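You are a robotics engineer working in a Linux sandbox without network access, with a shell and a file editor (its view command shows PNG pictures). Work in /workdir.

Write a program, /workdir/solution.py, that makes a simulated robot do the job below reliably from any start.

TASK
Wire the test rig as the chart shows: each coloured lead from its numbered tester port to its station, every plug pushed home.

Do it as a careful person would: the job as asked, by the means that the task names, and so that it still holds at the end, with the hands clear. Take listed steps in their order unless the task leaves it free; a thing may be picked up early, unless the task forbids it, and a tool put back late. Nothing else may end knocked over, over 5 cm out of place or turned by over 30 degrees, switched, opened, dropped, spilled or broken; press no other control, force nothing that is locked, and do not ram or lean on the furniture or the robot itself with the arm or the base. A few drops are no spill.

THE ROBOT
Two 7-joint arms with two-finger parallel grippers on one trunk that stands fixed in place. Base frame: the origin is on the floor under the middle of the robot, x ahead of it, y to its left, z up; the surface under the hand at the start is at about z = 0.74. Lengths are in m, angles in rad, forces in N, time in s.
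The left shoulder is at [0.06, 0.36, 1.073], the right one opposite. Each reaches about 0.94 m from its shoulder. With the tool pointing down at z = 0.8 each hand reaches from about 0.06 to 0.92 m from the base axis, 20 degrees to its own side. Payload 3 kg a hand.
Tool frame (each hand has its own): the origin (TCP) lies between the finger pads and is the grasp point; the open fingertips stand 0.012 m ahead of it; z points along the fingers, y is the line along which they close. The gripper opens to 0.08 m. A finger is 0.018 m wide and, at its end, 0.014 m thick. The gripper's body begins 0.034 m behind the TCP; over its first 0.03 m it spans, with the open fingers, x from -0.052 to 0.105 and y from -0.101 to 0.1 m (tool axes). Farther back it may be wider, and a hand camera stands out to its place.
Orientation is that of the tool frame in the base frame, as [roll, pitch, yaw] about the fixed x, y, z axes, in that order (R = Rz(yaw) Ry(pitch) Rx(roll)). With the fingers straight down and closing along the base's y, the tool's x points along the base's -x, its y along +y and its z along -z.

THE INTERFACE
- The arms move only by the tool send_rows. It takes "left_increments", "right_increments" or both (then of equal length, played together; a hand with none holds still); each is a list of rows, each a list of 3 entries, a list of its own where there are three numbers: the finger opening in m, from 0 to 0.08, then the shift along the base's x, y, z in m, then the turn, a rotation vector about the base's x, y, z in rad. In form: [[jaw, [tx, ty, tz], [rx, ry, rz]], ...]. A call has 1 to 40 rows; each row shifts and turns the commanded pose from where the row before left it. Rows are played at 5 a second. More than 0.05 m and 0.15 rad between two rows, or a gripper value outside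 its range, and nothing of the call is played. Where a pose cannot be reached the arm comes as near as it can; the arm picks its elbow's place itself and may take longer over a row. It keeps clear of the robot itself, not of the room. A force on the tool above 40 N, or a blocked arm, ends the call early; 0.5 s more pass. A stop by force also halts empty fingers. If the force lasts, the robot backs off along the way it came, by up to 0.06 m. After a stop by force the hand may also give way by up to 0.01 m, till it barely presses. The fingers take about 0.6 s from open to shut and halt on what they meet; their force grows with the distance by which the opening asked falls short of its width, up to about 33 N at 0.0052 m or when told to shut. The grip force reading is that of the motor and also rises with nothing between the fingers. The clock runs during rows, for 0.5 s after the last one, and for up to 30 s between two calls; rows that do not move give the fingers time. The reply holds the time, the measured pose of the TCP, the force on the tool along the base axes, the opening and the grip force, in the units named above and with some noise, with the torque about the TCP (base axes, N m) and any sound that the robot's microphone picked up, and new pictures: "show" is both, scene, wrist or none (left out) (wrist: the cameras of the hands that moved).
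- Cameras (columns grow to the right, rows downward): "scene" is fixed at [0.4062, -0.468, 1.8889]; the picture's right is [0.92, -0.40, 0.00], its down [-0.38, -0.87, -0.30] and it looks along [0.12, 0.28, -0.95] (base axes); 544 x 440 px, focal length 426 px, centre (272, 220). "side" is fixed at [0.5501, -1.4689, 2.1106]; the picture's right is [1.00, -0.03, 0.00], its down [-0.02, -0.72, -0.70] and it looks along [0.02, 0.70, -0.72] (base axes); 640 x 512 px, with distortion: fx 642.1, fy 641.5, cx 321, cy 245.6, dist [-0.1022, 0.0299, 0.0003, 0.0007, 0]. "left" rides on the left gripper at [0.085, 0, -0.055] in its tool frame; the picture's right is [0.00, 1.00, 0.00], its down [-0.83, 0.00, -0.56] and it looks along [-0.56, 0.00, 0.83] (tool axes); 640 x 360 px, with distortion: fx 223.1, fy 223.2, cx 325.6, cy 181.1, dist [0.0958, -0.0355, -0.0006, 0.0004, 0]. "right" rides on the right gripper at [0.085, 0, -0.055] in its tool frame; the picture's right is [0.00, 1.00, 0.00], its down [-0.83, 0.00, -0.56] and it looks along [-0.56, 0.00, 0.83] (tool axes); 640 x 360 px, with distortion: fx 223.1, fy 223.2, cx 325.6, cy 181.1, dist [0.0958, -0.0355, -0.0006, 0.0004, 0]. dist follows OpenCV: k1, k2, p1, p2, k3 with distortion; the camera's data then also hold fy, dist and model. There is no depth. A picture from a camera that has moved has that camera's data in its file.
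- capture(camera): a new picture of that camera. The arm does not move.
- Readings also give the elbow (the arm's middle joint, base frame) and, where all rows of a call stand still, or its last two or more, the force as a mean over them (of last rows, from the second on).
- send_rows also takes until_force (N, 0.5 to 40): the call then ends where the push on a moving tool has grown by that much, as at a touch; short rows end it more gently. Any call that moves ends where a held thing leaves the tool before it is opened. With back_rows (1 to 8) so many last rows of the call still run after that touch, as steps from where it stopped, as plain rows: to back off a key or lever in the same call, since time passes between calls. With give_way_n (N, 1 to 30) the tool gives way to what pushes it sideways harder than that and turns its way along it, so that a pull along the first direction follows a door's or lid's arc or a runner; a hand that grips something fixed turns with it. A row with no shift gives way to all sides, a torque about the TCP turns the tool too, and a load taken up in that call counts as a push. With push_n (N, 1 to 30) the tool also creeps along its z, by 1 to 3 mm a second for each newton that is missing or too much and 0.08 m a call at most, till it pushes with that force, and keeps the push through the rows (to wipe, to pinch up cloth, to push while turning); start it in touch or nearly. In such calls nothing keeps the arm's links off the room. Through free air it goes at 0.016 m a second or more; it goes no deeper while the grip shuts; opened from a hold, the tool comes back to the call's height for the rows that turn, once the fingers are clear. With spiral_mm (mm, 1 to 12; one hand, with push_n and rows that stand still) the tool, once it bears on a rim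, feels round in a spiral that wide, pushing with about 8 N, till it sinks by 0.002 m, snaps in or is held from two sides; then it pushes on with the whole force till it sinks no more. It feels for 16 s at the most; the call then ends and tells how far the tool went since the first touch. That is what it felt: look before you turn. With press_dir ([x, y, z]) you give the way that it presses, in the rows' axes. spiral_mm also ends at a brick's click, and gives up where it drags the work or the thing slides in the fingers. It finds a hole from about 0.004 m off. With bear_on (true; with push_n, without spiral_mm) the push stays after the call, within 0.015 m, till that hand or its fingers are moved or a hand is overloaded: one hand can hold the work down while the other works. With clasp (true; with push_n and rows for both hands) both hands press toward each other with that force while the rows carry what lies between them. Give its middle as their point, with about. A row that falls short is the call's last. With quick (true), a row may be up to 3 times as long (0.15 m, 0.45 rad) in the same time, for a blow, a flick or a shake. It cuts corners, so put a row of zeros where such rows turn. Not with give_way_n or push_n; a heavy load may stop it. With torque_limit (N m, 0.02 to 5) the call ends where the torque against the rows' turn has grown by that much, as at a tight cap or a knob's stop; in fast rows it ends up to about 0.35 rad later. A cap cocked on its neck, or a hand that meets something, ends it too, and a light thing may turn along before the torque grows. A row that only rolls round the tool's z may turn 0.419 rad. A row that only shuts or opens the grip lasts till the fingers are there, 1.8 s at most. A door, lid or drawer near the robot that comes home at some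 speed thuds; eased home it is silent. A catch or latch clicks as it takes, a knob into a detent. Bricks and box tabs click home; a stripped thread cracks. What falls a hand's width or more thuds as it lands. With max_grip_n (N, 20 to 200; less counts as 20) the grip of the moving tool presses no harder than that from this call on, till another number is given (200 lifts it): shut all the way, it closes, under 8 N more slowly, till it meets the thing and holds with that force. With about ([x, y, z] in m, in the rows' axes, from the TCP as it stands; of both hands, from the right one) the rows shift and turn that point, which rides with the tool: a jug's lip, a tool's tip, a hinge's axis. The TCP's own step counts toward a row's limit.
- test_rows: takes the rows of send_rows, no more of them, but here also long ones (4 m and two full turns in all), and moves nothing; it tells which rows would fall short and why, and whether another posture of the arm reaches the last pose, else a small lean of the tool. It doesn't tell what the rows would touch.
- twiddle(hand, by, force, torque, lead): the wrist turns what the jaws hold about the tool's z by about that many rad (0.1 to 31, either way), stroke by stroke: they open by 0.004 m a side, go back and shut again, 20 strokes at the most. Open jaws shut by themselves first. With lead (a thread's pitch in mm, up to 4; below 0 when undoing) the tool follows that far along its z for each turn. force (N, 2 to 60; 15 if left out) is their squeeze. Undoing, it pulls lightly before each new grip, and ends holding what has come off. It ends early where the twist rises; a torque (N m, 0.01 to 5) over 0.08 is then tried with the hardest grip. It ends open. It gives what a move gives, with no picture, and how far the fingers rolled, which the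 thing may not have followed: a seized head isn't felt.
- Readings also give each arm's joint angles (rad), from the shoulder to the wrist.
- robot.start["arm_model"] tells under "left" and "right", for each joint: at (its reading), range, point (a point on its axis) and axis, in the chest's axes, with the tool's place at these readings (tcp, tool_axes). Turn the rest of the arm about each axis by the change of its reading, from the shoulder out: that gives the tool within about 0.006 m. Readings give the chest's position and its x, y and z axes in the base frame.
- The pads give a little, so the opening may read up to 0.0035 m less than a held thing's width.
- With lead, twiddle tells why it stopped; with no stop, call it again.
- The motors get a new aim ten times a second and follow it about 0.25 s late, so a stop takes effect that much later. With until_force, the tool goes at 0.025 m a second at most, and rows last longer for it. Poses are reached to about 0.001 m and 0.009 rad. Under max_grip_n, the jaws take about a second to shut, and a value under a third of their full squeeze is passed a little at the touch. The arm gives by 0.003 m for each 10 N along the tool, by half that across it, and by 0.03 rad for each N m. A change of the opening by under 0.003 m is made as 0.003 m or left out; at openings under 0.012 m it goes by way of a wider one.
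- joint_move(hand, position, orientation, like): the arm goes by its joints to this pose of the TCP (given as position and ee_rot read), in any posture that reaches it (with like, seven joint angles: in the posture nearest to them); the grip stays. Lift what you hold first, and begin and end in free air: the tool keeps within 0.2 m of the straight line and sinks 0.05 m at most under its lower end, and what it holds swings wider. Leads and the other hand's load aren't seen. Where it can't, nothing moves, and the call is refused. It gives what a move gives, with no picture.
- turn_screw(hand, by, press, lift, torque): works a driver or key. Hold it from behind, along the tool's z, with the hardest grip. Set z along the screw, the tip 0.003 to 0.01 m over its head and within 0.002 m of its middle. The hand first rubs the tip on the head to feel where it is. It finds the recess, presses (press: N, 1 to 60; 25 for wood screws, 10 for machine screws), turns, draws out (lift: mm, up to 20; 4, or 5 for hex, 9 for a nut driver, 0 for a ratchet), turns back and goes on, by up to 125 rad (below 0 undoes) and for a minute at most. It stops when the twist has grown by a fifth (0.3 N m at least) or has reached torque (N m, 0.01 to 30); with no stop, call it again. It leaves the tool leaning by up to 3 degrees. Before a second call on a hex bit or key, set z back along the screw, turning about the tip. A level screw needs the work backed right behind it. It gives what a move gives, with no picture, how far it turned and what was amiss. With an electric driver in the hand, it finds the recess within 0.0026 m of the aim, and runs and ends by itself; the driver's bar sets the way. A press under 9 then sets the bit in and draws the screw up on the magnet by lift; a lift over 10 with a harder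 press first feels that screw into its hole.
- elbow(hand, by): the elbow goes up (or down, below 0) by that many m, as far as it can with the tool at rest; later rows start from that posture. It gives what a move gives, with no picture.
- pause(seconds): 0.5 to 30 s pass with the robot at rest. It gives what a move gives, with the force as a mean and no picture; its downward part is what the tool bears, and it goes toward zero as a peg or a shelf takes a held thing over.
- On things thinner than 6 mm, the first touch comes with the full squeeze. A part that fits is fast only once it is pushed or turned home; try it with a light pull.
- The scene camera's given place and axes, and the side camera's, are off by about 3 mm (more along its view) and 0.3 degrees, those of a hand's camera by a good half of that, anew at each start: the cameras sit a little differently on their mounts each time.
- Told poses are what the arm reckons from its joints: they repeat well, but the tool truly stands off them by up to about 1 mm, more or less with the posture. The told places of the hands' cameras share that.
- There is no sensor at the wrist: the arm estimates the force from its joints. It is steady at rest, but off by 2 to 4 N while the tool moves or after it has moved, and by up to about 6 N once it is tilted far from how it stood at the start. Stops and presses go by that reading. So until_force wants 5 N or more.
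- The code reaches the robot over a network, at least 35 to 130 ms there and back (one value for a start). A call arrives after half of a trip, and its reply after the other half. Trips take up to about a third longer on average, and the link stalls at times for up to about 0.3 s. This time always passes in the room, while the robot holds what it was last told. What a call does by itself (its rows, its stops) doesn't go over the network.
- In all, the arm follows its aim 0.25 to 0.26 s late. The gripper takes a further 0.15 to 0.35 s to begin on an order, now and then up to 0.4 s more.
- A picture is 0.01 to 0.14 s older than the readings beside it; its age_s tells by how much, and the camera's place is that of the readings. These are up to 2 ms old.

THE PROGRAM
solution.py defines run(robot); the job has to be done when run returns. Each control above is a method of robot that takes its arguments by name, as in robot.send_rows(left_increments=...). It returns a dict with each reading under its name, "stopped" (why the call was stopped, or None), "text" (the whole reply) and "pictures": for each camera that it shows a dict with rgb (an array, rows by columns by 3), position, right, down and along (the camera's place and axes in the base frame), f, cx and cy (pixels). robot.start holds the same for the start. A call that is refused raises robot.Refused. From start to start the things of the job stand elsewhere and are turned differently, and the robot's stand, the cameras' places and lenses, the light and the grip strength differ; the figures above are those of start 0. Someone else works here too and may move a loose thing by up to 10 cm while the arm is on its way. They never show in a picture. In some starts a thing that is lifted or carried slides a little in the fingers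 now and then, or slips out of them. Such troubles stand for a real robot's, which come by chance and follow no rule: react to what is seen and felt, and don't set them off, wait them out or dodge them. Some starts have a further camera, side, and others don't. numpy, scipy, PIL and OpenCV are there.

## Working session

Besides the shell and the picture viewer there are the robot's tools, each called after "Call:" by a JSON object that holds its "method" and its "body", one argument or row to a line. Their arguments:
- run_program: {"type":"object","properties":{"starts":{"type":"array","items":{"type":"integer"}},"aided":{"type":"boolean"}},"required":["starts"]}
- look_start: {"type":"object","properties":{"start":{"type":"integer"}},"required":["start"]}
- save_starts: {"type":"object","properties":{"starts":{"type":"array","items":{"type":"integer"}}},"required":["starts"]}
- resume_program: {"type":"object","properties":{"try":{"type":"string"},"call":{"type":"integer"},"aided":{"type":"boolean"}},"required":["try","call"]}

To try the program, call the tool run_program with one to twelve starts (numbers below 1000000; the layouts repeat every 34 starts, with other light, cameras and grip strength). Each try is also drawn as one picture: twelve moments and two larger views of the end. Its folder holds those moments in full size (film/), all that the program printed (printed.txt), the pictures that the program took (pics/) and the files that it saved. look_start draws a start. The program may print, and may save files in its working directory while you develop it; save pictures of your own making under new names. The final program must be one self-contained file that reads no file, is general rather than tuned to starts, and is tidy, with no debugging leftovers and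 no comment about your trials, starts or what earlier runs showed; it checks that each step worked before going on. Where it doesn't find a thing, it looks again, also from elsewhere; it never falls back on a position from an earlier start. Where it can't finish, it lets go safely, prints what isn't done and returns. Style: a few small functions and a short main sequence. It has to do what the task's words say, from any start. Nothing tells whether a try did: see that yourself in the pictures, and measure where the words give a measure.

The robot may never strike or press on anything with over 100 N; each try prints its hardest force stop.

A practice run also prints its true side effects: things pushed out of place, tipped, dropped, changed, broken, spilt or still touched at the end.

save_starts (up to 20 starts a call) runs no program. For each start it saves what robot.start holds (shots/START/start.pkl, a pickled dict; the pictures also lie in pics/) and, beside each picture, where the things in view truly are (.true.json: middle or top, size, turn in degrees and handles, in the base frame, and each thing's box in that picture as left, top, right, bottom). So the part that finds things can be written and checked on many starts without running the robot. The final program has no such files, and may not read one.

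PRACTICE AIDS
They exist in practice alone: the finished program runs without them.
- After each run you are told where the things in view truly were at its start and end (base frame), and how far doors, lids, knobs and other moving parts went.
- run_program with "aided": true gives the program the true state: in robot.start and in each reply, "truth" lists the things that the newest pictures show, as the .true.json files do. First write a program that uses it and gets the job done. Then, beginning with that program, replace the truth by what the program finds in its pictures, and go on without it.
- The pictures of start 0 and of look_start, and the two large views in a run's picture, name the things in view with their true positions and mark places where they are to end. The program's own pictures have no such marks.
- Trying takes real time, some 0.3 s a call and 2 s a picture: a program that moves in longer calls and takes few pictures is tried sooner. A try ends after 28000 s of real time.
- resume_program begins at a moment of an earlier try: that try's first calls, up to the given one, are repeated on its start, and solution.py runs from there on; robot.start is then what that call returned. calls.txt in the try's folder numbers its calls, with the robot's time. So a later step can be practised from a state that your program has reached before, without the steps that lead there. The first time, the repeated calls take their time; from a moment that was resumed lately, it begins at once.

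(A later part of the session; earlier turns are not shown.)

```bash
cd /workdir; cat src/c_leads.py src/h_plan.py src/z_main.py
```

```text
# ---- Finding the leads

HUES = {"red": 1, "orange": 23, "yellow": 51, "green": 128, "blue": 220, "purple": 264}
COLOURS = list(HUES) + ["white"]
BODY_R, BODY_HALF, LEAD_LENGTH = 0.007, 0.013, 0.43
MAP_CELL = 0.0015
MAP_OUT, MAP_ALONG = np.mgrid[0.004:0.5:MAP_CELL, -0.66:0.66:MAP_CELL]


def hue_misses(hue):
    """How many degrees a hue lies from that of each coloured lead."""
    return abs((hue[..., None] - np.array(list(HUES.values()), np.float32) + 180) % 360 - 180)


def colour_layers(view, rig):
    """Per pixel, how surely it shows each lead colour (0 to 1), and last whether it shows the dark bench."""
    probes = rig.point(*grid(np.arange(0.02, 0.4, 0.01), np.arange(-0.58, 0.58, 0.01)).T)
    probes = probes[view.sees(probes)]
    rgb = view.rgb.astype(np.float32)
    bench = np.median(view.sample(rgb, probes) if len(probes) > 20 else rgb[:100].reshape(-1, 3), 0)
    rgb /= np.maximum(bench, 1)
    hue, saturation, _ = cv2.split(cv2.cvtColor(rgb, cv2.COLOR_RGB2HSV))
    chroma = rgb.max(2) - rgb.min(2)
    miss = hue_misses(hue)
    nearest = (miss == miss.min(2, keepdims=True)) & (miss < 22)
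    pale = (saturation <= 0.22) | (view.rgb.min(2) > 185)  # overexposed white has lost the camera's colour cast
    strength = np.dstack([nearest * (chroma * ~pale)[..., None], (rgb.min(2) - 1) * pale])
    level = strength / np.maximum(ndimage.maximum_filter(strength, (5, 5, 1)), [0.8] * len(HUES) + [1.4])
    dark = (chroma < 0.2) & (rgb.max(2) < 1.4)
    return np.dstack([np.clip((level - 0.3) / 0.4, 0, 1), dark]).astype(np.float32)


def plug_templates(colour):
    """For each heading, weights on the map that favour a plug's body with its cord behind and nothing ahead."""
    yaws = np.arange(48) * np.pi / 24
    out, along = np.mgrid[-24:25, -24:25] * MAP_CELL
    for yaw in yaws:
        a, b = -out * np.cos(yaw) + along * np.sin(yaw), abs(out * np.sin(yaw) + along * np.cos(yaw))
        body = (abs(a) < 0.012) & (b < 0.006)
        tail = (a < -0.013) & (a > -0.029) & (b < 0.003)
        flank = (a > -0.022) & (a < 0.014) & (b > 0.0105) & (b < 0.014)
        nose = (a > 0.017) & (a < 0.033) & (b < 0.007)
        if colour == "white":
            nose &= (a > 0.026) | (b > 0.005)
        parts = ((body, 0.8), (tail, 0.2), (flank, -0.5), (nose, -0.3))
        yield yaw, sum(weight * part / part.sum() for part, weight in parts).astype(np.float32)


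class Plug:
    """A loose plug; its pin points toward the heading `yaw`, raised by `pitch`."""

    def __init__(self, colour, centre, yaw, score, pitch=0.0):
        self.colour, self.centre, self.yaw, self.score, self.pitch = colour, centre, wrap(yaw), score, pitch


class BenchMap:
    """The bench seen from above, pieced together from several pictures."""

    def __init__(self, views, rig):
        self.rig = rig
        self.points = rig.point(MAP_OUT, MAP_ALONG, 0.006)
        total = np.zeros(MAP_OUT.shape + (len(COLOURS) + 1,), np.float32)
        weight = np.zeros(MAP_OUT.shape, np.float32)
        for view in views:
            seen = view.sees(self.points)
            sight = view.position - self.points[seen]
            share = (sight[:, 2] ** 2 / np.linalg.norm(sight, axis=1) ** 3) ** 8
            layers = colour_layers(view, rig)
            values = [view.sample(layers[..., k:k + 4].copy(), self.points[seen]) for k in (0, 4)]
            total[seen] += share[:, None] * np.hstack(values)
            weight[seen] += share
        layers = total / np.maximum(weight, 1e-20)[..., None]
        self.top = self.outline(layers[..., -1] > 0.5)
        self.layers = layers[..., :-1] * self.top[..., None]
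        self.plugs = {colour: self.find_plugs(colour) for colour in COLOURS}
        for k, plugs in enumerate(self.plugs.values()):
            if len(plugs) == 2:
                self.layers[..., k] *= sum(np.linalg.norm(self.points - p.centre, axis=2) for p in plugs) < LEAD_LENGTH

    @staticmethod
    def outline(dark):
        """Where the bench is: the hull of the dark top in front of the tester."""
        labels, _ = ndimage.label(ndimage.binary_opening(dark, iterations=3))
        near = labels[(MAP_OUT < 0.3) & (abs(MAP_ALONG) < 0.3)]
        cells = np.argwhere(np.isin(labels, np.unique(near[near > 0])))
        hull = cv2.convexHull(cells[:, ::-1].astype(np.int32))
        return cv2.erode(cv2.fillConvexPoly(np.zeros(dark.shape, np.uint8), hull, 1), np.ones((5, 5), np.uint8)) > 0

    def layer(self, colour):
        return np.ascontiguousarray(self.layers[..., COLOURS.index(colour)])

    def lookup(self, image, points):
        out, along, _ = self.rig.local(points)
        cells = [(out - MAP_OUT[0, 0]) / MAP_CELL, (along - MAP_ALONG[0, 0]) / MAP_CELL]
        return ndimage.map_coordinates(image, cells, order=1, mode="nearest")

    def room(self, colour):
        """For each cell, how far it is to a lead of another colour or to the bench's edge."""
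        others = cv2.blur(self.layers[..., [c != colour for c in COLOURS]].sum(2), (3, 3)) > 0.55
        return ndimage.distance_transform_edt(~others & (self.top | (MAP_OUT < 0.02))) * MAP_CELL

    def find_plugs(self, colour):
        """The loose plugs of that colour, the surer one first."""
        own = self.layer(colour)
        thick = cv2.blur(own, (7, 7))
        peaks = np.argwhere((thick > 0.65) & (thick >= cv2.dilate(thick, np.ones((9, 9))) - 0.02))
        padded = np.pad(own, 36)
        templates = list(plug_templates(colour))
        found, tried = [], []
        for peak in peaks[np.argsort(-thick[tuple(peaks.T)])]:
            if len(tried) >= 6 or any(np.hypot(*(peak - other)) < 8 for other in tried):
                continue
            tried.append(peak)
            patch = padded[peak[0]:peak[0] + 73, peak[1]:peak[1] + 73]
            scores = np.array([cv2.matchTemplate(patch, template, cv2.TM_CCORR) for _, template in templates])
            k, row, col = np.unravel_index(np.argmax(scores), scores.shape)
            out, along = (peak + [row - 12, col - 12]) * MAP_CELL + [MAP_OUT[0, 0], MAP_ALONG[0, 0]]
            found.append(Plug(colour, self.rig.point(out, along, BODY_R), self.rig.yaw + templates[k][0], scores.max()))
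        kept = []
        for plug in sorted(found, key=lambda p: -p.score):
            if plug.score > 0.82 and all(np.linalg.norm(plug.centre - other.centre) > 0.02 for other in kept):
                kept.append(plug)
        return kept[:2]

    def cord(self, colour):
        """Points along the middle of a lead, and the lead's direction at each."""
        smooth = cv2.GaussianBlur(self.layer(colour), (0, 0), 2)
        by_out, by_along = np.gradient(smooth)
        tensor = [cv2.GaussianBlur(t, (0, 0), 4) for t in (2 * by_out * by_along, by_along ** 2 - by_out ** 2)]
        ridge = (smooth > 0.35) & (smooth > 0.93 * cv2.dilate(smooth, np.ones((3, 3))))
        return self.points[ridge], self.rig.yaw + 0.5 * np.arctan2(tensor[0][ridge], tensor[1][ridge])


# ---- Choosing the next step

# Points on the hand's outline, in the tool frame.
HAND = np.vstack([grid([-0.025, 0.025], np.linspace(-0.1, 0.1, 9), [-0.034, -0.1]),
                  grid([-0.009, 0.009], [-0.027, 0.027], [0.012, -0.01]),
                  grid([-0.052], [-0.016, 0.016], [-0.046, -0.082]),
                  grid([0.105], [-0.025, 0.025], [-0.047, -0.09]),
                  grid([-0.05, 0.06], [-0.06, 0.06], [-0.15])])
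# Two parts of the bench: where wired leads will hang, and where the free end of a half-wired lead lands.
FRONT = (MAP_OUT < 0.17) & (MAP_ALONG > STATIONS.min() - 0.06) & (MAP_ALONG < STATIONS.max() + 0.06)
LANDING = np.hypot((MAP_OUT - 0.26) / 0.08, (MAP_ALONG + 0.02) / 0.14) < 1
RAKE_LIMIT = 0.023  # the leaning hand comes no closer to the rig's face
RAKES = 16


class Job:
    """What is known of the rig and of the work done so far; `tried` lists grasps by colour, rakes under None."""

    def __init__(self, arms, rig, wiring):
        self.arms, self.rig, self.wiring = arms, rig, wiring
        self.seated = set()
        self.tried = {colour: [] for colour in (None, *wiring)}
        self.laid, self.restarts = dict.fromkeys(wiring, 0), dict.fromkeys(wiring, 0)
        self.random = np.random.default_rng(0)

    def open_sockets(self, colour):
        """The sockets that this lead still has to go into, the station first."""
        return [index for index in self.wiring[colour] if index not in self.seated]

    def unfinished(self):
        return [colour for colour in self.wiring if self.open_sockets(colour)]

    def arm_for(self, colour):
        return next(arm for arm in self.arms if arm.side * SOCKETS[self.wiring[colour][0]] > 0)

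    def hand_fits(self, grasp):
        """Whether the hand stays clear of the rig and its plugs, there and in the close look before."""
        points = np.vstack([at[:3] + HAND @ orientation(at).T for at in (grasp, overlook(grasp))])
        out, along, up = self.rig.local(points)
        blocked = (out < 0.008) & (up < 0.19) & (along > STATIONS.min() - 0.045) & (along < STATIONS.max() + 0.045)
        for index in self.seated:
            blocked |= (out < 0.065) & (up < 0.06) & (abs(along - SOCKETS[index]) < 0.022)
        return not blocked.any()

    def doubt(self, colour, grasp):
        """How often a grasp near this one has been tried since the lead last moved."""
        return sum(np.linalg.norm(grasp[:2] - spot[:2]) < 0.015 for spot in self.tried[colour])


def finger_room(bench, room, grasp, gap):
    """How far the fingers, open by `gap`, stay from other leads when they come down."""
    ahead, aside = grid(np.linspace(-0.009, 0.012, 6), np.linspace(-1, 1, 15) * (gap / 2 + 0.013)).T[..., None]
    forward = heading(grasp[3])
    return bench.lookup(room, grasp[:3] + ahead * forward + aside * np.cross(UP, forward)).min()


def lies_in(bench, colour, zone):
    return (cv2.blur(bench.layer(colour), (3, 3))[zone] > 0.6).sum() > 40


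def landing(job, bench, colour):
    """Where to hang a lead so that its free plug lands in the open on the way to the station; and the room there."""
    rig, arm, station = job.rig, job.arm_for(colour), job.rig.socket(job.wiring[colour][0])
    slants = np.radians(np.arange(24, 57, 4))
    ways = -heading(rig.yaw + arm.side * slants)
    room = bench.lookup(bench.room(colour), station + np.array([0.34, 0.36, 0.38])[:, None, None] * ways).min(0)
    tops = station + 0.33 * ways + (HANG - SOCKET_Z) * UP
    merit = np.minimum(room, 0.05) - 0.03 * abs(slants - 0.7) - (np.linalg.norm(tops - arm.shoulder, axis=1) > 0.73)
    best = np.argmax(merit + (0.005 + 0.02 * job.restarts[colour]) * job.random.random(len(slants)))
    return pose(tops[best], rig.yaw + arm.side * slants[best], 0.2), room[best]


def plug_options(job, bench, colours):
    """The loose plugs of these leads that leave room for the hand, with the grasp, the handiest first."""
    options = []
    for colour in colours:
        arm, room = job.arm_for(colour), bench.room(colour)
        for plug in bench.plugs[colour]:
            grasp = plug_grasp(arm, plug)
            camera = shifted(grasp, -0.103)[:2]
            hemmed = any(np.linalg.norm(p.centre[:2] - camera) < 0.035 for ps in bench.plugs.values() for p in ps)
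            spare = finger_room(bench, room, grasp, PLUG_GAP)
            if spare > 0.0005 and not hemmed and job.hand_fits(grasp) and job.doubt(colour, grasp) < 2:
                cost = job.rig.local(plug.centre)[0] - 20 * min(spare, 0.006) + job.doubt(colour, grasp)
                options.append((cost + 0.02 * abs(grasp[3] + arm.side) + job.restarts[colour], plug, grasp))
    return [option[1:] for option in sorted(options, key=lambda option: option[0])]


def swing(grasp, arrival):
    """The low way from the bench to a socket, for a plug whose lead is plugged in at the other end."""
    return [shifted(grasp, 0, 0.03), shifted(grasp, -0.04, 0.09, 0.15), shifted(arrival, -0.06, 0.03, 0.15), arrival]


def plug_in(job, bench, colours, room_wanted=0.0):
    """Put one loose plug of these leads into its socket, if one can be grasped; tells whether it was tried."""
    for plug, grasp in plug_options(job, bench, colours):
        colour, rig = plug.colour, job.rig
        arm, (index, *other) = job.arm_for(colour), job.open_sockets(colour)
        hang, room = landing(job, bench, colour)
        way_on = way_up(grasp) if other else swing(grasp, stand_off(seated_pose(rig, index)))
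        if room < room_wanted or not arm.reaches(*way_in(grasp), *way_on):
            continue
        job.tried[colour].append(grasp)
        seated = seated_pose(rig, index, pick_plug(arm, rig, plug))
        if other:
            lift_lead(arm)
            lower_lead(arm, hang, stand_off(seated))
        else:
            arm.go(*swing(arm.pose, stand_off(seated)), step=0.025)
        if insert(arm, rig, seated):
            job.seated.add(index)
            job.tried[colour].clear()
        elif other:
            carry_to_lane(job, bench, colour, arm)
        else:
            put_back(arm)
        return True
    return False


def best_lanes(job, bench, colour, arm):
    """Strokes (hang, end) along which the arm can lay a lead in the open, within reach of the arm that plugs it."""
    rig, own = job.rig, arm is job.arm_for(colour)
    way = arm.side if own else -arm.side
    lanes = grid(np.arange(0.22, 0.405, 0.01), np.arange(-0.06, 0.2, 0.04) if own else np.arange(-0.26, -0.13, 0.04))
    spots = np.array([-0.06, -0.04, -0.02, 0, 0.06, 0.12, 0.18, 0.24, 0.3, 0.32, 0.34, 0.36])
    points = rig.point(lanes[:, :1], way * (lanes[:, 1:] + spots))
    crowding = np.clip(1 - bench.lookup(bench.room(colour), points) / 0.045, 0, 1) ** 2
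    cost = (crowding + 0.5 * bench.lookup(LANDING.astype(float), points)).mean(1)
    cost += 2 * np.maximum(abs(lanes[:, 0] - 0.31) - 0.05, 0) + 0.03 * job.random.random(len(lanes))
    yaw = rig.yaw + way * np.pi / 2
    return [(pose(rig.point(out, way * start, HANG), yaw, 0), pose(rig.point(out, way * (start + 0.34), 0.026), yaw, 0))
            for out, start in lanes[np.argsort(cost)[:6]]]


def carry_to_lane(job, bench, colour, arm):
    """Lift the held lead and lay it in the open."""
    job.laid[colour] += 1
    lift_lead(arm)
    job.tried[colour].clear()
    lanes = best_lanes(job, bench, colour, arm)
    lower_lead(arm, *next((lane for lane in lanes if arm.reaches(*lane)), lanes[0]))
    let_go(arm)


def pinches(job, bench, colour):
    """Places to pinch a lead as (cost, colour, point, yaw, gap); free ones at or near a plug cost least."""
    plugs, room = bench.plugs[colour], bench.room(colour)
    spots = [(plug.centre, plug.yaw, PLUG_GAP, 0.0) for plug in plugs]
    points, yaws = bench.cord(colour)
    for point, yaw in zip(points[::4], yaws[::4]):
        plug = min(plugs, key=lambda p: np.linalg.norm(p.centre - point), default=None)
        way = plug.centre - point if plug else 0.15 * job.rig.inward
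        if np.linalg.norm(way) > 0.035:
            spots.append((point, yaw + np.pi * (way @ heading(yaw) < 0), CORD_GAP, np.linalg.norm(way)))
    for point, yaw, gap, distance in spots:
        grasp = skimming(point, yaw, 0)
        if job.hand_fits(grasp):
            spare = finger_room(bench, room, grasp, gap)
            cost = 3 * distance - 40 * min(spare, 0.006) + 2 * (spare < 0.0005) + (distance > 0.1)
            yield cost + job.doubt(colour, grasp) + 0.2 * job.laid[colour], colour, point, yaw, gap


def lay_out(job, bench, colours, limit=np.inf):
    """Pinch one of these leads and lay it in the open, if that costs less than `limit`; tells whether it was tried."""
    tested = []
    choices = [pinch for colour in colours for pinch in pinches(job, bench, colour)]
    for cost, colour, point, yaw, gap in sorted(choices, key=lambda pinch: pinch[0]):
        if cost > limit or len(tested) > 10 or any(np.linalg.norm(point - spot) < 0.02 for spot in tested):
            continue
        tested.append(point)
        for arm in sorted(job.arms, key=lambda a: a is not job.arm_for(colour)):
            grasp = skimming(point, arm.facing(yaw), 0)
            if np.linalg.norm(point - arm.shoulder) < 0.86 and arm.reaches(*way_in(grasp), *way_up(grasp)):
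                job.tried[colour].append(grasp)
                pinch_lead(arm, job.rig, colour, grasp, gap)
                carry_to_lane(job, bench, colour, arm)
                return True
    return False


def start_over(job, bench, colour):
    """Unplug a lead whose free plug cannot be grasped, and lay it in the open again."""
    arm, (index,) = job.arm_for(colour), job.seated.intersection(job.wiring[colour])
    job.restarts[colour] += 1
    if inspect_socket(arm, job.rig, index) == np.inf:
        job.seated.remove(index)
    else:
        pull_plug(arm, job.rig, index)
        job.seated.remove(index)
        carry_to_lane(job, bench, colour, arm)
    return True


def rake_strokes(job, bench, cord):
    """Strokes that start behind a cord, given as (out, along); first near its middle, where a fingertip fits."""
    middle, room = np.median(cord[:, 1]), bench.room(None)
    spots = []
    for (out, along), back in product(cord[::3], (0.016, 0.03)):
        spot = (max(out - back, RAKE_LIMIT), along)
        start = rake_stroke(job.rig, *spot)[0]
        cramped = 30 * max(spot[0] + 0.012 - out, 0) - 20 * min(finger_room(bench, room, start, 0), 0.004)
        spots.append((abs(along - middle) + cramped + 0.1 * job.doubt(None, start), spot))
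    return [rake_stroke(job.rig, *spot) for _, spot in sorted(spots)[:30:5]]


def sweep_strokes(job, cord):
    """Strokes that push a plug along the rig's face, so that its cord buckles outward; the outer plug first."""
    strokes = []
    for way in (1, -1) if cord[:, 1].mean() > 0 else (-1, 1):
        out, along = cord[np.argmax(way * cord[:, 1])]
        start, end = (rake_stroke(job.rig, max(out - 0.004, RAKE_LIMIT), along + way * run) for run in (0.04, -0.13))
        strokes.append([start[0], *end])
    return sorted(strokes, key=lambda stroke: job.doubt(None, stroke[0]))


def rake_out(job, bench, colours):
    """Rake the lead that lies closest to the rig; if it hugs the face, every other stroke is a sweep."""
    cords = [np.array(job.rig.local(bench.cord(colour)[0])[:2]).T for colour in colours]
    cord = min(cords, key=lambda c: c[:, 0].mean())
    strokes = rake_strokes(job, bench, cord)
    if strokes and np.percentile(cord[:, 0], 90) < 0.04 and len(job.tried[None]) % 2:
        strokes = sweep_strokes(job, cord) + strokes
    for stroke in strokes:
        for arm in sorted(job.arms, key=lambda a: np.linalg.norm(a.shoulder - stroke[0][:3])):
            if arm.reaches(*rake_approach(stroke[0]), *stroke, *way_out(stroke[-1])):
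                job.tried[None].append(stroke[0])
                rake(arm, stroke)
                return True
    return False


def work_on(job, bench, colours):
    """Take the most useful next step on these unfinished leads; tells whether there was one."""
    begun = [colour for colour in colours if len(job.open_sockets(colour)) == 1]
    if begun:
        return plug_in(job, bench, begun) or start_over(job, bench, begun[0])
    in_front, in_landing = ([c for c in colours if job.laid[c] < 3 and lies_in(bench, c, zone)]
                            for zone in (FRONT, LANDING))
    rakes = len(job.tried[None])
    if in_front and not job.seated and rakes < RAKES:
        if lay_out(job, bench, in_front, 0.9 if rakes < 6 else np.inf) or rake_out(job, bench, in_front):
            return True
    willing = [colour for colour in colours if job.restarts[colour] < 2]
    return (plug_in(job, bench, in_front, 0.03) or lay_out(job, bench, in_front)
            or plug_in(job, bench, willing, 0.03) or lay_out(job, bench, in_landing, 0.9)
            or plug_in(job, bench, colours) or lay_out(job, bench, colours))


# ---- Main sequence

STEPS = 80


def attempt(job, action, *arguments):
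    """Run one step; whatever comes of it, end with empty hands and parked arms."""
    try:
        done = action(*arguments)
    except (Trouble, job.arms[0].robot.Refused) as trouble:
        print(f"Trying anew: {trouble}")
        done = True
    for arm in job.arms:
        if arm.picked_at is not None:
            put_back(arm)
        if np.linalg.norm(arm.pose - arm.home) > 0.05:
            withdraw(arm)
    return done


def check_plugs(job, arm):
    """Look at every plug that this arm put in, and press home any that stick out; gives the leads still amiss."""
    colours = {index: colour for colour in job.wiring if job.arm_for(colour) is arm for index in job.wiring[colour]}
    gaps = {index: inspect_socket(arm, job.rig, index) for index in colours}
    limit = min(np.median(list(gaps.values())), 0.003) + 0.002  # a camera's blur and mount add alike to all its gaps
    for index in colours:
        if limit < gaps[index] < np.inf:
            attempt(job, press_home, arm, job.rig, index)
            gaps[index] = inspect_socket(arm, job.rig, index)
        if gaps[index] == np.inf:
            job.seated.remove(index)
    return {colours[index] for index in colours if gaps[index] > limit}


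def wire(job):
    """Look, take one step, look again, till every lead is in; gives the leads that are not."""
    stuck = 0
    for _ in range(STEPS):
        if not job.unfinished():
            amiss = [colour for arm in job.arms for colour in check_plugs(job, arm)]
            if not job.unfinished():
                return amiss
        bench = BenchMap(survey(job.arms, job.rig, 0.04 * stuck), job.rig)
        stuck = 0 if attempt(job, work_on, job, bench, job.unfinished()) else stuck + 1
        if stuck > 2:
            break
    return job.unfinished()


def run(robot):
    arms = [Arm(robot, "left"), Arm(robot, "right")]
    try:
        rig = find_rig(arms)
        wiring = read_chart(arms, rig)
    except Trouble as trouble:
        print(f"Not done, no lead is wired: {trouble}")
        return
    amiss = wire(Job(arms, rig, wiring))
    print(f"Not done: the leads {', '.join(amiss)}" if amiss else "All leads are wired as the chart shows.")
```

```bash
cd /workdir; python maps.py 3 0.7 'runs/044_start228/map0[4-9].png' ; cp v/a.png v/a1.png; python maps.py 3 0.7 'runs/044_start228/map1[0-5].png'; cp v/a.png v/a2.png; cat src/g_hands.py src/d_arm.py
```

```text
# ---- Handling leads and plugs

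LEAN = np.radians(30)
GRIP_BACK, GRIP_ABOVE = 0.012, 0.010  # from a plug's centre to the grasp point
PLUG_GAP, SOCKET_GAP, CORD_GAP = 0.026, 0.022, 0.018  # finger openings before a grasp
PLUG_WIDTHS, LEAD_WIDTHS = (0.0115, 0.0145), (0.001, 0.0145)  # openings that show a good grasp
HANG, TOUCH_DOWN = 0.41, 0.375  # hand heights at which a lead hangs free, and at which its end lands
GUARD, SNAG_GUARD = {"until_force": 8}, {"until_force": 12}
LEVEL_HOLD = (np.array([-0.0054, 0, 0.0147]), LEAN)
HOLE_SEARCH = np.array([(0, 0), (0, 3), (0, -3), (3, 0), (-3, 0), (0, 6), (0, -6), (0, 9)]) / 1000  # left, up
WIGGLES = (0.002, 0.002, -0.006)
PUSH_FORCES = {"home": 13, "rim": 10, "jammed": 18, "slipped": 0}
ARM_STIFFNESS = 3000


def skimming(point, yaw, lean):
    """The pose in which the fingertips just clear the bench."""
    return pose([*point[:2], TABLE_Z + 0.012 * np.cos(lean) + 0.009 * np.sin(lean) + 0.0014], yaw, lean)


def plug_grasp(arm, plug):
    """The leaning grasp on a plug's rear that lets the hand push it all the way home."""
    axis, _, above = plug_axes(plug.yaw, plug.pitch)
    at = pose(plug.centre - GRIP_BACK * axis + GRIP_ABOVE * above, arm.facing(plug.yaw), LEAN + min(plug.pitch, 0.03))
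    at[2] = max(at[2], skimming(at, *at[3:])[2])
    return at


def overlook(grasp):
    """The pose from which the hand camera sees the grasp point from close by."""
    return shifted(grasp, 0.02, 0.09, 0.1)


def way_in(grasp):
    return [shifted(grasp, 0, 0.22, 0.1), overlook(grasp), shifted(grasp, 0, 0.045), grasp]


def way_out(at):
    return [shifted(at, -0.005, 0.04), shifted(at, -0.05, TABLE_Z + 0.24 - at[2], 0.1)]


def way_up(grasp):
    """Peels a loose lead off the bench till it hangs from the hand."""
    top = shifted(grasp, -0.12, TABLE_Z + HANG - grasp[2], 0.1)
    return [shifted(grasp, 0, 0.03), shifted(grasp, -0.02, 0.1, 0.1), top]


def way_down(hang, end):
    """An arc that keeps a hanging lead stretched, so that it lies down straight behind the hand."""
    start = shifted(hang, 0, TOUCH_DOWN - HANG)
    return [start + (end - start) * share ** np.array([1, 1, 1.8, 1, 1]) for share in np.linspace(0, 1, 6)]


def lift_lead(arm):
    """Lift the held lead till it hangs; stops if it snags."""
    arm.go(*way_up(arm.pose), step=0.03, **SNAG_GUARD)


def lower_lead(arm, hang, end):
    arm.travel(hang, end, step=0.03)
    arm.rest(6)
    arm.go(*way_down(hang, end), step=0.025)


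def take_hold(arm, grasp, widths):
    """Feel down to the grasp and shut the fingers on something of the expected width."""
    arm.go(shifted(grasp, 0, 0.018), step=0.02)
    arm.move(grasp, step=0.002, **GUARD)
    if arm.pose[2] > grasp[2] + 0.003:
        raise Trouble("something lies under the fingers")
    if not widths[0] < arm.grip(0.0) < widths[1]:
        arm.grip(PLUG_GAP)
        raise Trouble("the fingers did not close on the lead alone")
    arm.picked_at = grasp


def let_go(arm, opening=PLUG_GAP):
    arm.grip(opening)
    arm.picked_at = None


def withdraw(arm):
    """Rise clear of the bench and the rig, then park."""
    if arm.pose[2] < TABLE_Z + 0.2:
        arm.move(*way_out(arm.pose))
    arm.park()


def put_back(arm):
    """Lay whatever the hand still holds where it was picked up."""
    if arm.reading("gripper_width") > LEAD_WIDTHS[0]:
        arm.move(shifted(arm.picked_at, 0, 0.08, 0.2), shifted(arm.picked_at, 0, 0.02), step=0.02)
        arm.move(shifted(arm.picked_at, 0, 0.003), step=0.003, **GUARD)
    let_go(arm)


def sight_plug(arm, rig, plug):
    """A plug's exact pose, from close pictures taken over it and from one side."""
    high, over = way_in(plug_grasp(arm, plug))[:2]
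    aside = 0.09 * np.cross(UP, heading(over[3]))
    aside *= min((1, -1), key=lambda way: abs(rig.local(over[:3] + way * aside)[0] - 0.25))
    arm.go(high)
    arm.move(pose(over[:3] + aside, *over[3:]))
    views = [arm.look()]
    arm.go(over)
    views.append(arm.look())
    plug = max((refit(views, rig, plug, pitch) for pitch in (0, -0.5)), key=lambda p: p.score)
    if plug.score < 0.75:
        raise Trouble("the plug is not where it was seen")
    return plug


def pick_plug(arm, rig, plug):
    """Grasp a plug; gives the hold: the plug's centre in the tool frame, and the lean at which it is level."""
    arm.jaw = PLUG_GAP
    plug = sight_plug(arm, rig, plug)
    arm.go(shifted(plug_grasp(arm, plug), 0, 0.045))
    take_hold(arm, plug_grasp(arm, plug), PLUG_WIDTHS)
    return arm.axes.T @ (plug.centre - arm.pose[:3]) * [1, 0, 1], arm.pose[4] - plug.pitch


def pinch_lead(arm, rig, colour, grasp, gap):
    """Check from close by that the lead still lies there, and pinch it."""
    arm.jaw = gap
    arm.go(*way_in(grasp)[:2])
    view = arm.look()
    across = np.linspace(-0.012, 0.012, 25)[:, None] * np.cross(UP, heading(grasp[3]))
    layer = colour_layers(view, rig)[..., COLOURS.index(colour)].copy()
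    shown = view.sample(layer, [*grasp[:2], TABLE_Z + 0.004] + across)
    if shown.sum() < 2:
        raise Trouble("the lead is not where it was seen")
    grasp = pose(grasp[:3] + np.average(across, 0, shown), *grasp[3:])
    arm.go(shifted(grasp, 0, 0.045))
    take_hold(arm, grasp, LEAD_WIDTHS)


def rake(arm, stroke):
    """Draw the shut fingertips over the bench, to bring leads that lie too close to the rig into the open."""
    start, *middle, end = stroke
    arm.grip(0.0)
    arm.go(*rake_approach(start))
    arm.move(shifted(start, 0, 0.018), start, step=0.002, **GUARD)
    lift = max(0.0, arm.pose[2] - start[2] - 0.002)
    arm.move(*[shifted(at, 0, lift) for at in middle], end, step=0.015, **SNAG_GUARD)


def rake_approach(start):
    """The way down to a stroke; it comes from the middle, so that the arm does not twist round at its shoulder."""
    high = shifted(start, -0.06, 0.16)
    inner = pose([high[0], np.clip(high[1], -0.28, 0.28), high[2]], *high[3:])
    return [inner, high, shifted(start, -0.03, 0.03), shifted(start, -0.006, 0.018)]


def rake_stroke(rig, out, along):
    return [skimming(rig.point(o, along), rig.yaw, lean) for o, lean in ((out, LEAN), (out + 0.06, 0.15), (0.25, 0.15))]


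def seated_pose(rig, index, hold=LEVEL_HOLD):
    """Where the hand stands when the plug that it holds is home; the tester's tall face limits how upright it is."""
    centre, level = hold
    lean = max(level, LEAN - (0.04 if index < len(PORTS) else 0.15))
    axis = plug_axes(rig.yaw, lean - level)[0]
    at = pose(rig.socket(index) + 0.004 * rig.inward + 0.001 * UP - (BODY_HALF + 0.004) * axis, rig.yaw, lean)
    at[:3] -= orientation(at) @ centre
    return at


def stand_off(seated):
    return shifted(seated, -0.035, 0.035)


def holds_plug(arm):
    return arm.reading("gripper_width") > PLUG_WIDTHS[0]


def push_outcome(arm, shortfalls):
    """Where a push stands, given how far from home the hand was after each step."""
    if "snap" in arm.heard:
        return "home"
    if not holds_plug(arm):
        return "slipped"
    stalled = len(shortfalls) > 2 and shortfalls[-3] - shortfalls[-1] < 0.0009
    return "rim" if stalled and shortfalls[-1] > 0.0065 else "jammed"


def push(arm, rig, seated, idle):
    """Press on in small steps up to the force that the outcome allows, and ease off again; gives the outcome."""
    shortfalls = []
    for _ in range(16):
        arm.rest(3, 0.0015 * rig.inward)
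        force = max((idle - arm.force()) @ rig.inward, 0)
        shortfalls.append((seated - arm.pose)[:3] @ rig.inward)
        outcome = push_outcome(arm, shortfalls)
        if arm.reply["stopped"] or shortfalls[-1] < -0.004 or force >= PUSH_FORCES[outcome]:
            break
    arm.rest(1, -force / ARM_STIFFNESS * rig.inward)
    return "home" if "snap" in arm.heard else outcome


def push_home(arm, rig, seated, wiggles):
    """Push the held plug in, wiggling it if it jams; it snaps a little before its stop, so one more push follows."""
    arm.heard = ""
    arm.rest(2)
    idle = arm.force()
    outcome = push(arm, rig, seated, idle)
    for up in wiggles:
        if outcome == "jammed":
            arm.rest(1, up * UP)
            outcome = push(arm, rig, seated, idle)
    return push(arm, rig, seated, idle) if outcome == "home" else outcome


def insert(arm, rig, seated):
    """Put the held plug in, trying around the hole if the pin meets the rim; tells whether it is home."""
    if not holds_plug(arm):
        raise Trouble("the plug has slipped on the way")
    arm.go(shifted(seated, -0.025), step=0.02)
    for left, up in HOLE_SEARCH:
        arm.settle(shifted(seated, -0.013, up) + pose(left * rig.left, 0, 0))
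        outcome = push_home(arm, rig, seated, WIGGLES)
        if outcome == "home":
            release_plug(arm)
            return True
        arm.move(shifted(arm.pose, -0.006 if outcome == "rim" else -0.02), step=0.004)
        if outcome != "rim":
            break
    arm.move(shifted(seated, -0.1, 0.05), step=0.02)
    if not holds_plug(arm):
        raise Trouble("the plug has slipped at the socket")
    return False


def release_plug(arm):
    let_go(arm, SOCKET_GAP)
    arm.move(shifted(arm.pose, -0.02, 0.02), step=0.015)


def grasp_in_socket(arm, grasp):
    arm.jaw = SOCKET_GAP
    arm.go(shifted(grasp, -0.08, 0.16), shifted(grasp, -0.005, 0.045))
    take_hold(arm, grasp, PLUG_WIDTHS)


def pull_plug(arm, rig, index):
    """Take a seated plug by the grasp that put it in, and draw it out."""
    seated = seated_pose(rig, index)
    grasp_in_socket(arm, shifted(seated, -0.001))
    arm.picked_at = skimming(rig.point(0.24, SOCKETS[index]), rig.yaw, 0)
    arm.go(shifted(seated, -0.03), step=0.002)


def press_home(arm, rig, index):
    """Take a plug that sticks out of its socket and push it home."""
    seated = seated_pose(rig, index)
    grasp_in_socket(arm, shifted(seated, -0.003))
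    push_home(arm, rig, seated, ())
    release_plug(arm)


# ---- Moving an arm

DOWN = np.diag([-1.0, 1.0, -1.0])
OPEN = 0.08


class Trouble(Exception):
    """A step did not go as planned; the bench has to be looked at again."""


def pose(position, yaw, lean):
    """A hand pose: the fingers point down, leaning by `lean` toward the heading `yaw`."""
    return np.array([*position, yaw, lean], float)


def orientation(at):
    return turn(at[3] * UP) @ turn([0, -at[4], 0]) @ DOWN


def shifted(at, ahead=0.0, up=0.0, lean=None):
    return pose(at[:3] + ahead * heading(at[3]) + up * UP, at[3], at[4] if lean is None else lean)


class Arm:
    """One arm with its latest readings; `picked_at` is where the thing in its hand came from."""

    def __init__(self, robot, name):
        self.robot, self.name = robot, name
        self.side = 1 if name == "left" else -1
        self.shoulder = np.array(robot.start["chest position"]) + robot.start["arm_model"][name]["point"][0]
        self.home = pose(self.shoulder + [0.28, 0.17 * self.side, 0], 0, 0)
        self.jaw, self.mount, self.picked_at, self.heard = OPEN, np.zeros(6), None, ""
        self.note(robot.start)

    def note(self, reply):
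        self.reply = reply
        self.heard += reply.get("heard", "")
        self.axes = Rotation.from_euler("xyz", self.reading("ee_rot")).as_matrix()
        yaw = np.arctan2(-self.axes[0, 1], self.axes[1, 1])
        self.pose = pose(self.reading("position"), self.facing(yaw), -np.arcsin(self.axes[2, 0]))

    def reading(self, name):
        return np.array(self.reply[f"{self.name}_{name}"])

    def force(self):
        return np.array(self.reply.get(f"{self.name}_mean force", self.reading("wrist_force")))

    def facing(self, yaw):
        """That heading, counted the way round that suits this arm's wrist."""
        return wrap(yaw + 0.8 * self.side) - 0.8 * self.side

    def rows(self, poses, step, twist):
        """Increments through the poses; a sideways tilt of the tool is taken out on the way."""
        path = [self.pose]
        for goal in poses:
            way = goal - path[-1]
            count = int(max(np.linalg.norm(way[:3]) / step, np.linalg.norm(way[3:]) / twist)) + 1
            path += list(np.linspace(path[-1], goal, count + 1)[1:])
        tilt = rotvec(self.axes @ orientation(self.pose).T)
        fading = np.maximum(1 - 0.025 * np.arange(len(path)) / (np.linalg.norm(tilt) + 1e-9), 0)
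        axes = [turn(share * tilt) @ orientation(at) for at, share in zip(path, fading)]
        return [[self.jaw, (b - a)[:3].tolist(), rotvec(new @ old.T).tolist()]
                for a, b, old, new in zip(path, path[1:], axes, axes[1:])]

    def send(self, rows, **options):
        self.note(self.robot.send_rows(**{f"{self.name}_increments": rows}, **options))

    def rest(self, rows, first=np.zeros(3), **options):
        """Stand still for some rows, after one small shift if `first` gives it."""
        shifts = [first.tolist()] + [[0, 0, 0]] * (rows - 1)
        self.send([[self.jaw, shift, [0, 0, 0]] for shift in shifts], **options)

    def grip(self, opening):
        self.jaw = opening
        self.rest(3)
        return float(self.reading("gripper_width"))

    def look(self):
        self.rest(1, show="wrist")
        return View(self.reply["pictures"][self.name], self.name, (self.pose[:3], self.axes), self.mount)

    def reaches(self, *poses):
        try:
            reply = self.robot.test_rows(**{f"{self.name}_increments": self.rows(poses, 0.3, 0.8)})
        except self.robot.Refused:
            return False
        return not any("fall short" in key for key in reply)

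    def move(self, *poses, step=0.045, **options):
        """Go through the poses; tells whether the last one was reached."""
        rows = self.rows(poses, step, 0.12)
        for first in range(0, len(rows), 40):
            self.send(rows[first:first + 40], **options)
            if self.reply["stopped"]:
                return False
        miss = abs(self.pose - poses[-1])
        return miss[:3].max() < 0.006 and miss[3:].max() < 0.05

    def go(self, *poses, **options):
        if not self.move(*poses, **options):
            raise Trouble(self.reply["stopped"] or "the arm fell short")

    def settle(self, at):
        for _ in range(3):
            self.go(at, step=0.015)
            if abs(self.pose - at)[1:3].max() < 0.0005:
                break

    def travel(self, goal, *onward, step=0.045):
        """Cross free air to `goal` and arrive in a relaxed posture, from which the arm can go on."""
        if self.reaches(goal, *onward) and self.move(goal, step=step):
            if abs(self.reading("joint angles")[[2, 4]]).max() < 1.2:
                return
        x, y, _ = goal[:3] - self.shoulder
        swing = -np.arctan2(y, x)
        angles = Rotation.from_matrix(orientation(goal)).as_euler("xyz")
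        try:
            self.note(self.robot.joint_move(hand=self.name, position=goal[:3].tolist(), orientation=angles.tolist(),
                                            like=[swing, -0.3, 0, 2.4, 0, 1.1, swing + goal[3]]))
        except self.robot.Refused:
            self.move(goal, step=step)

    def park(self):
        self.jaw = OPEN
        self.travel(self.home)
```

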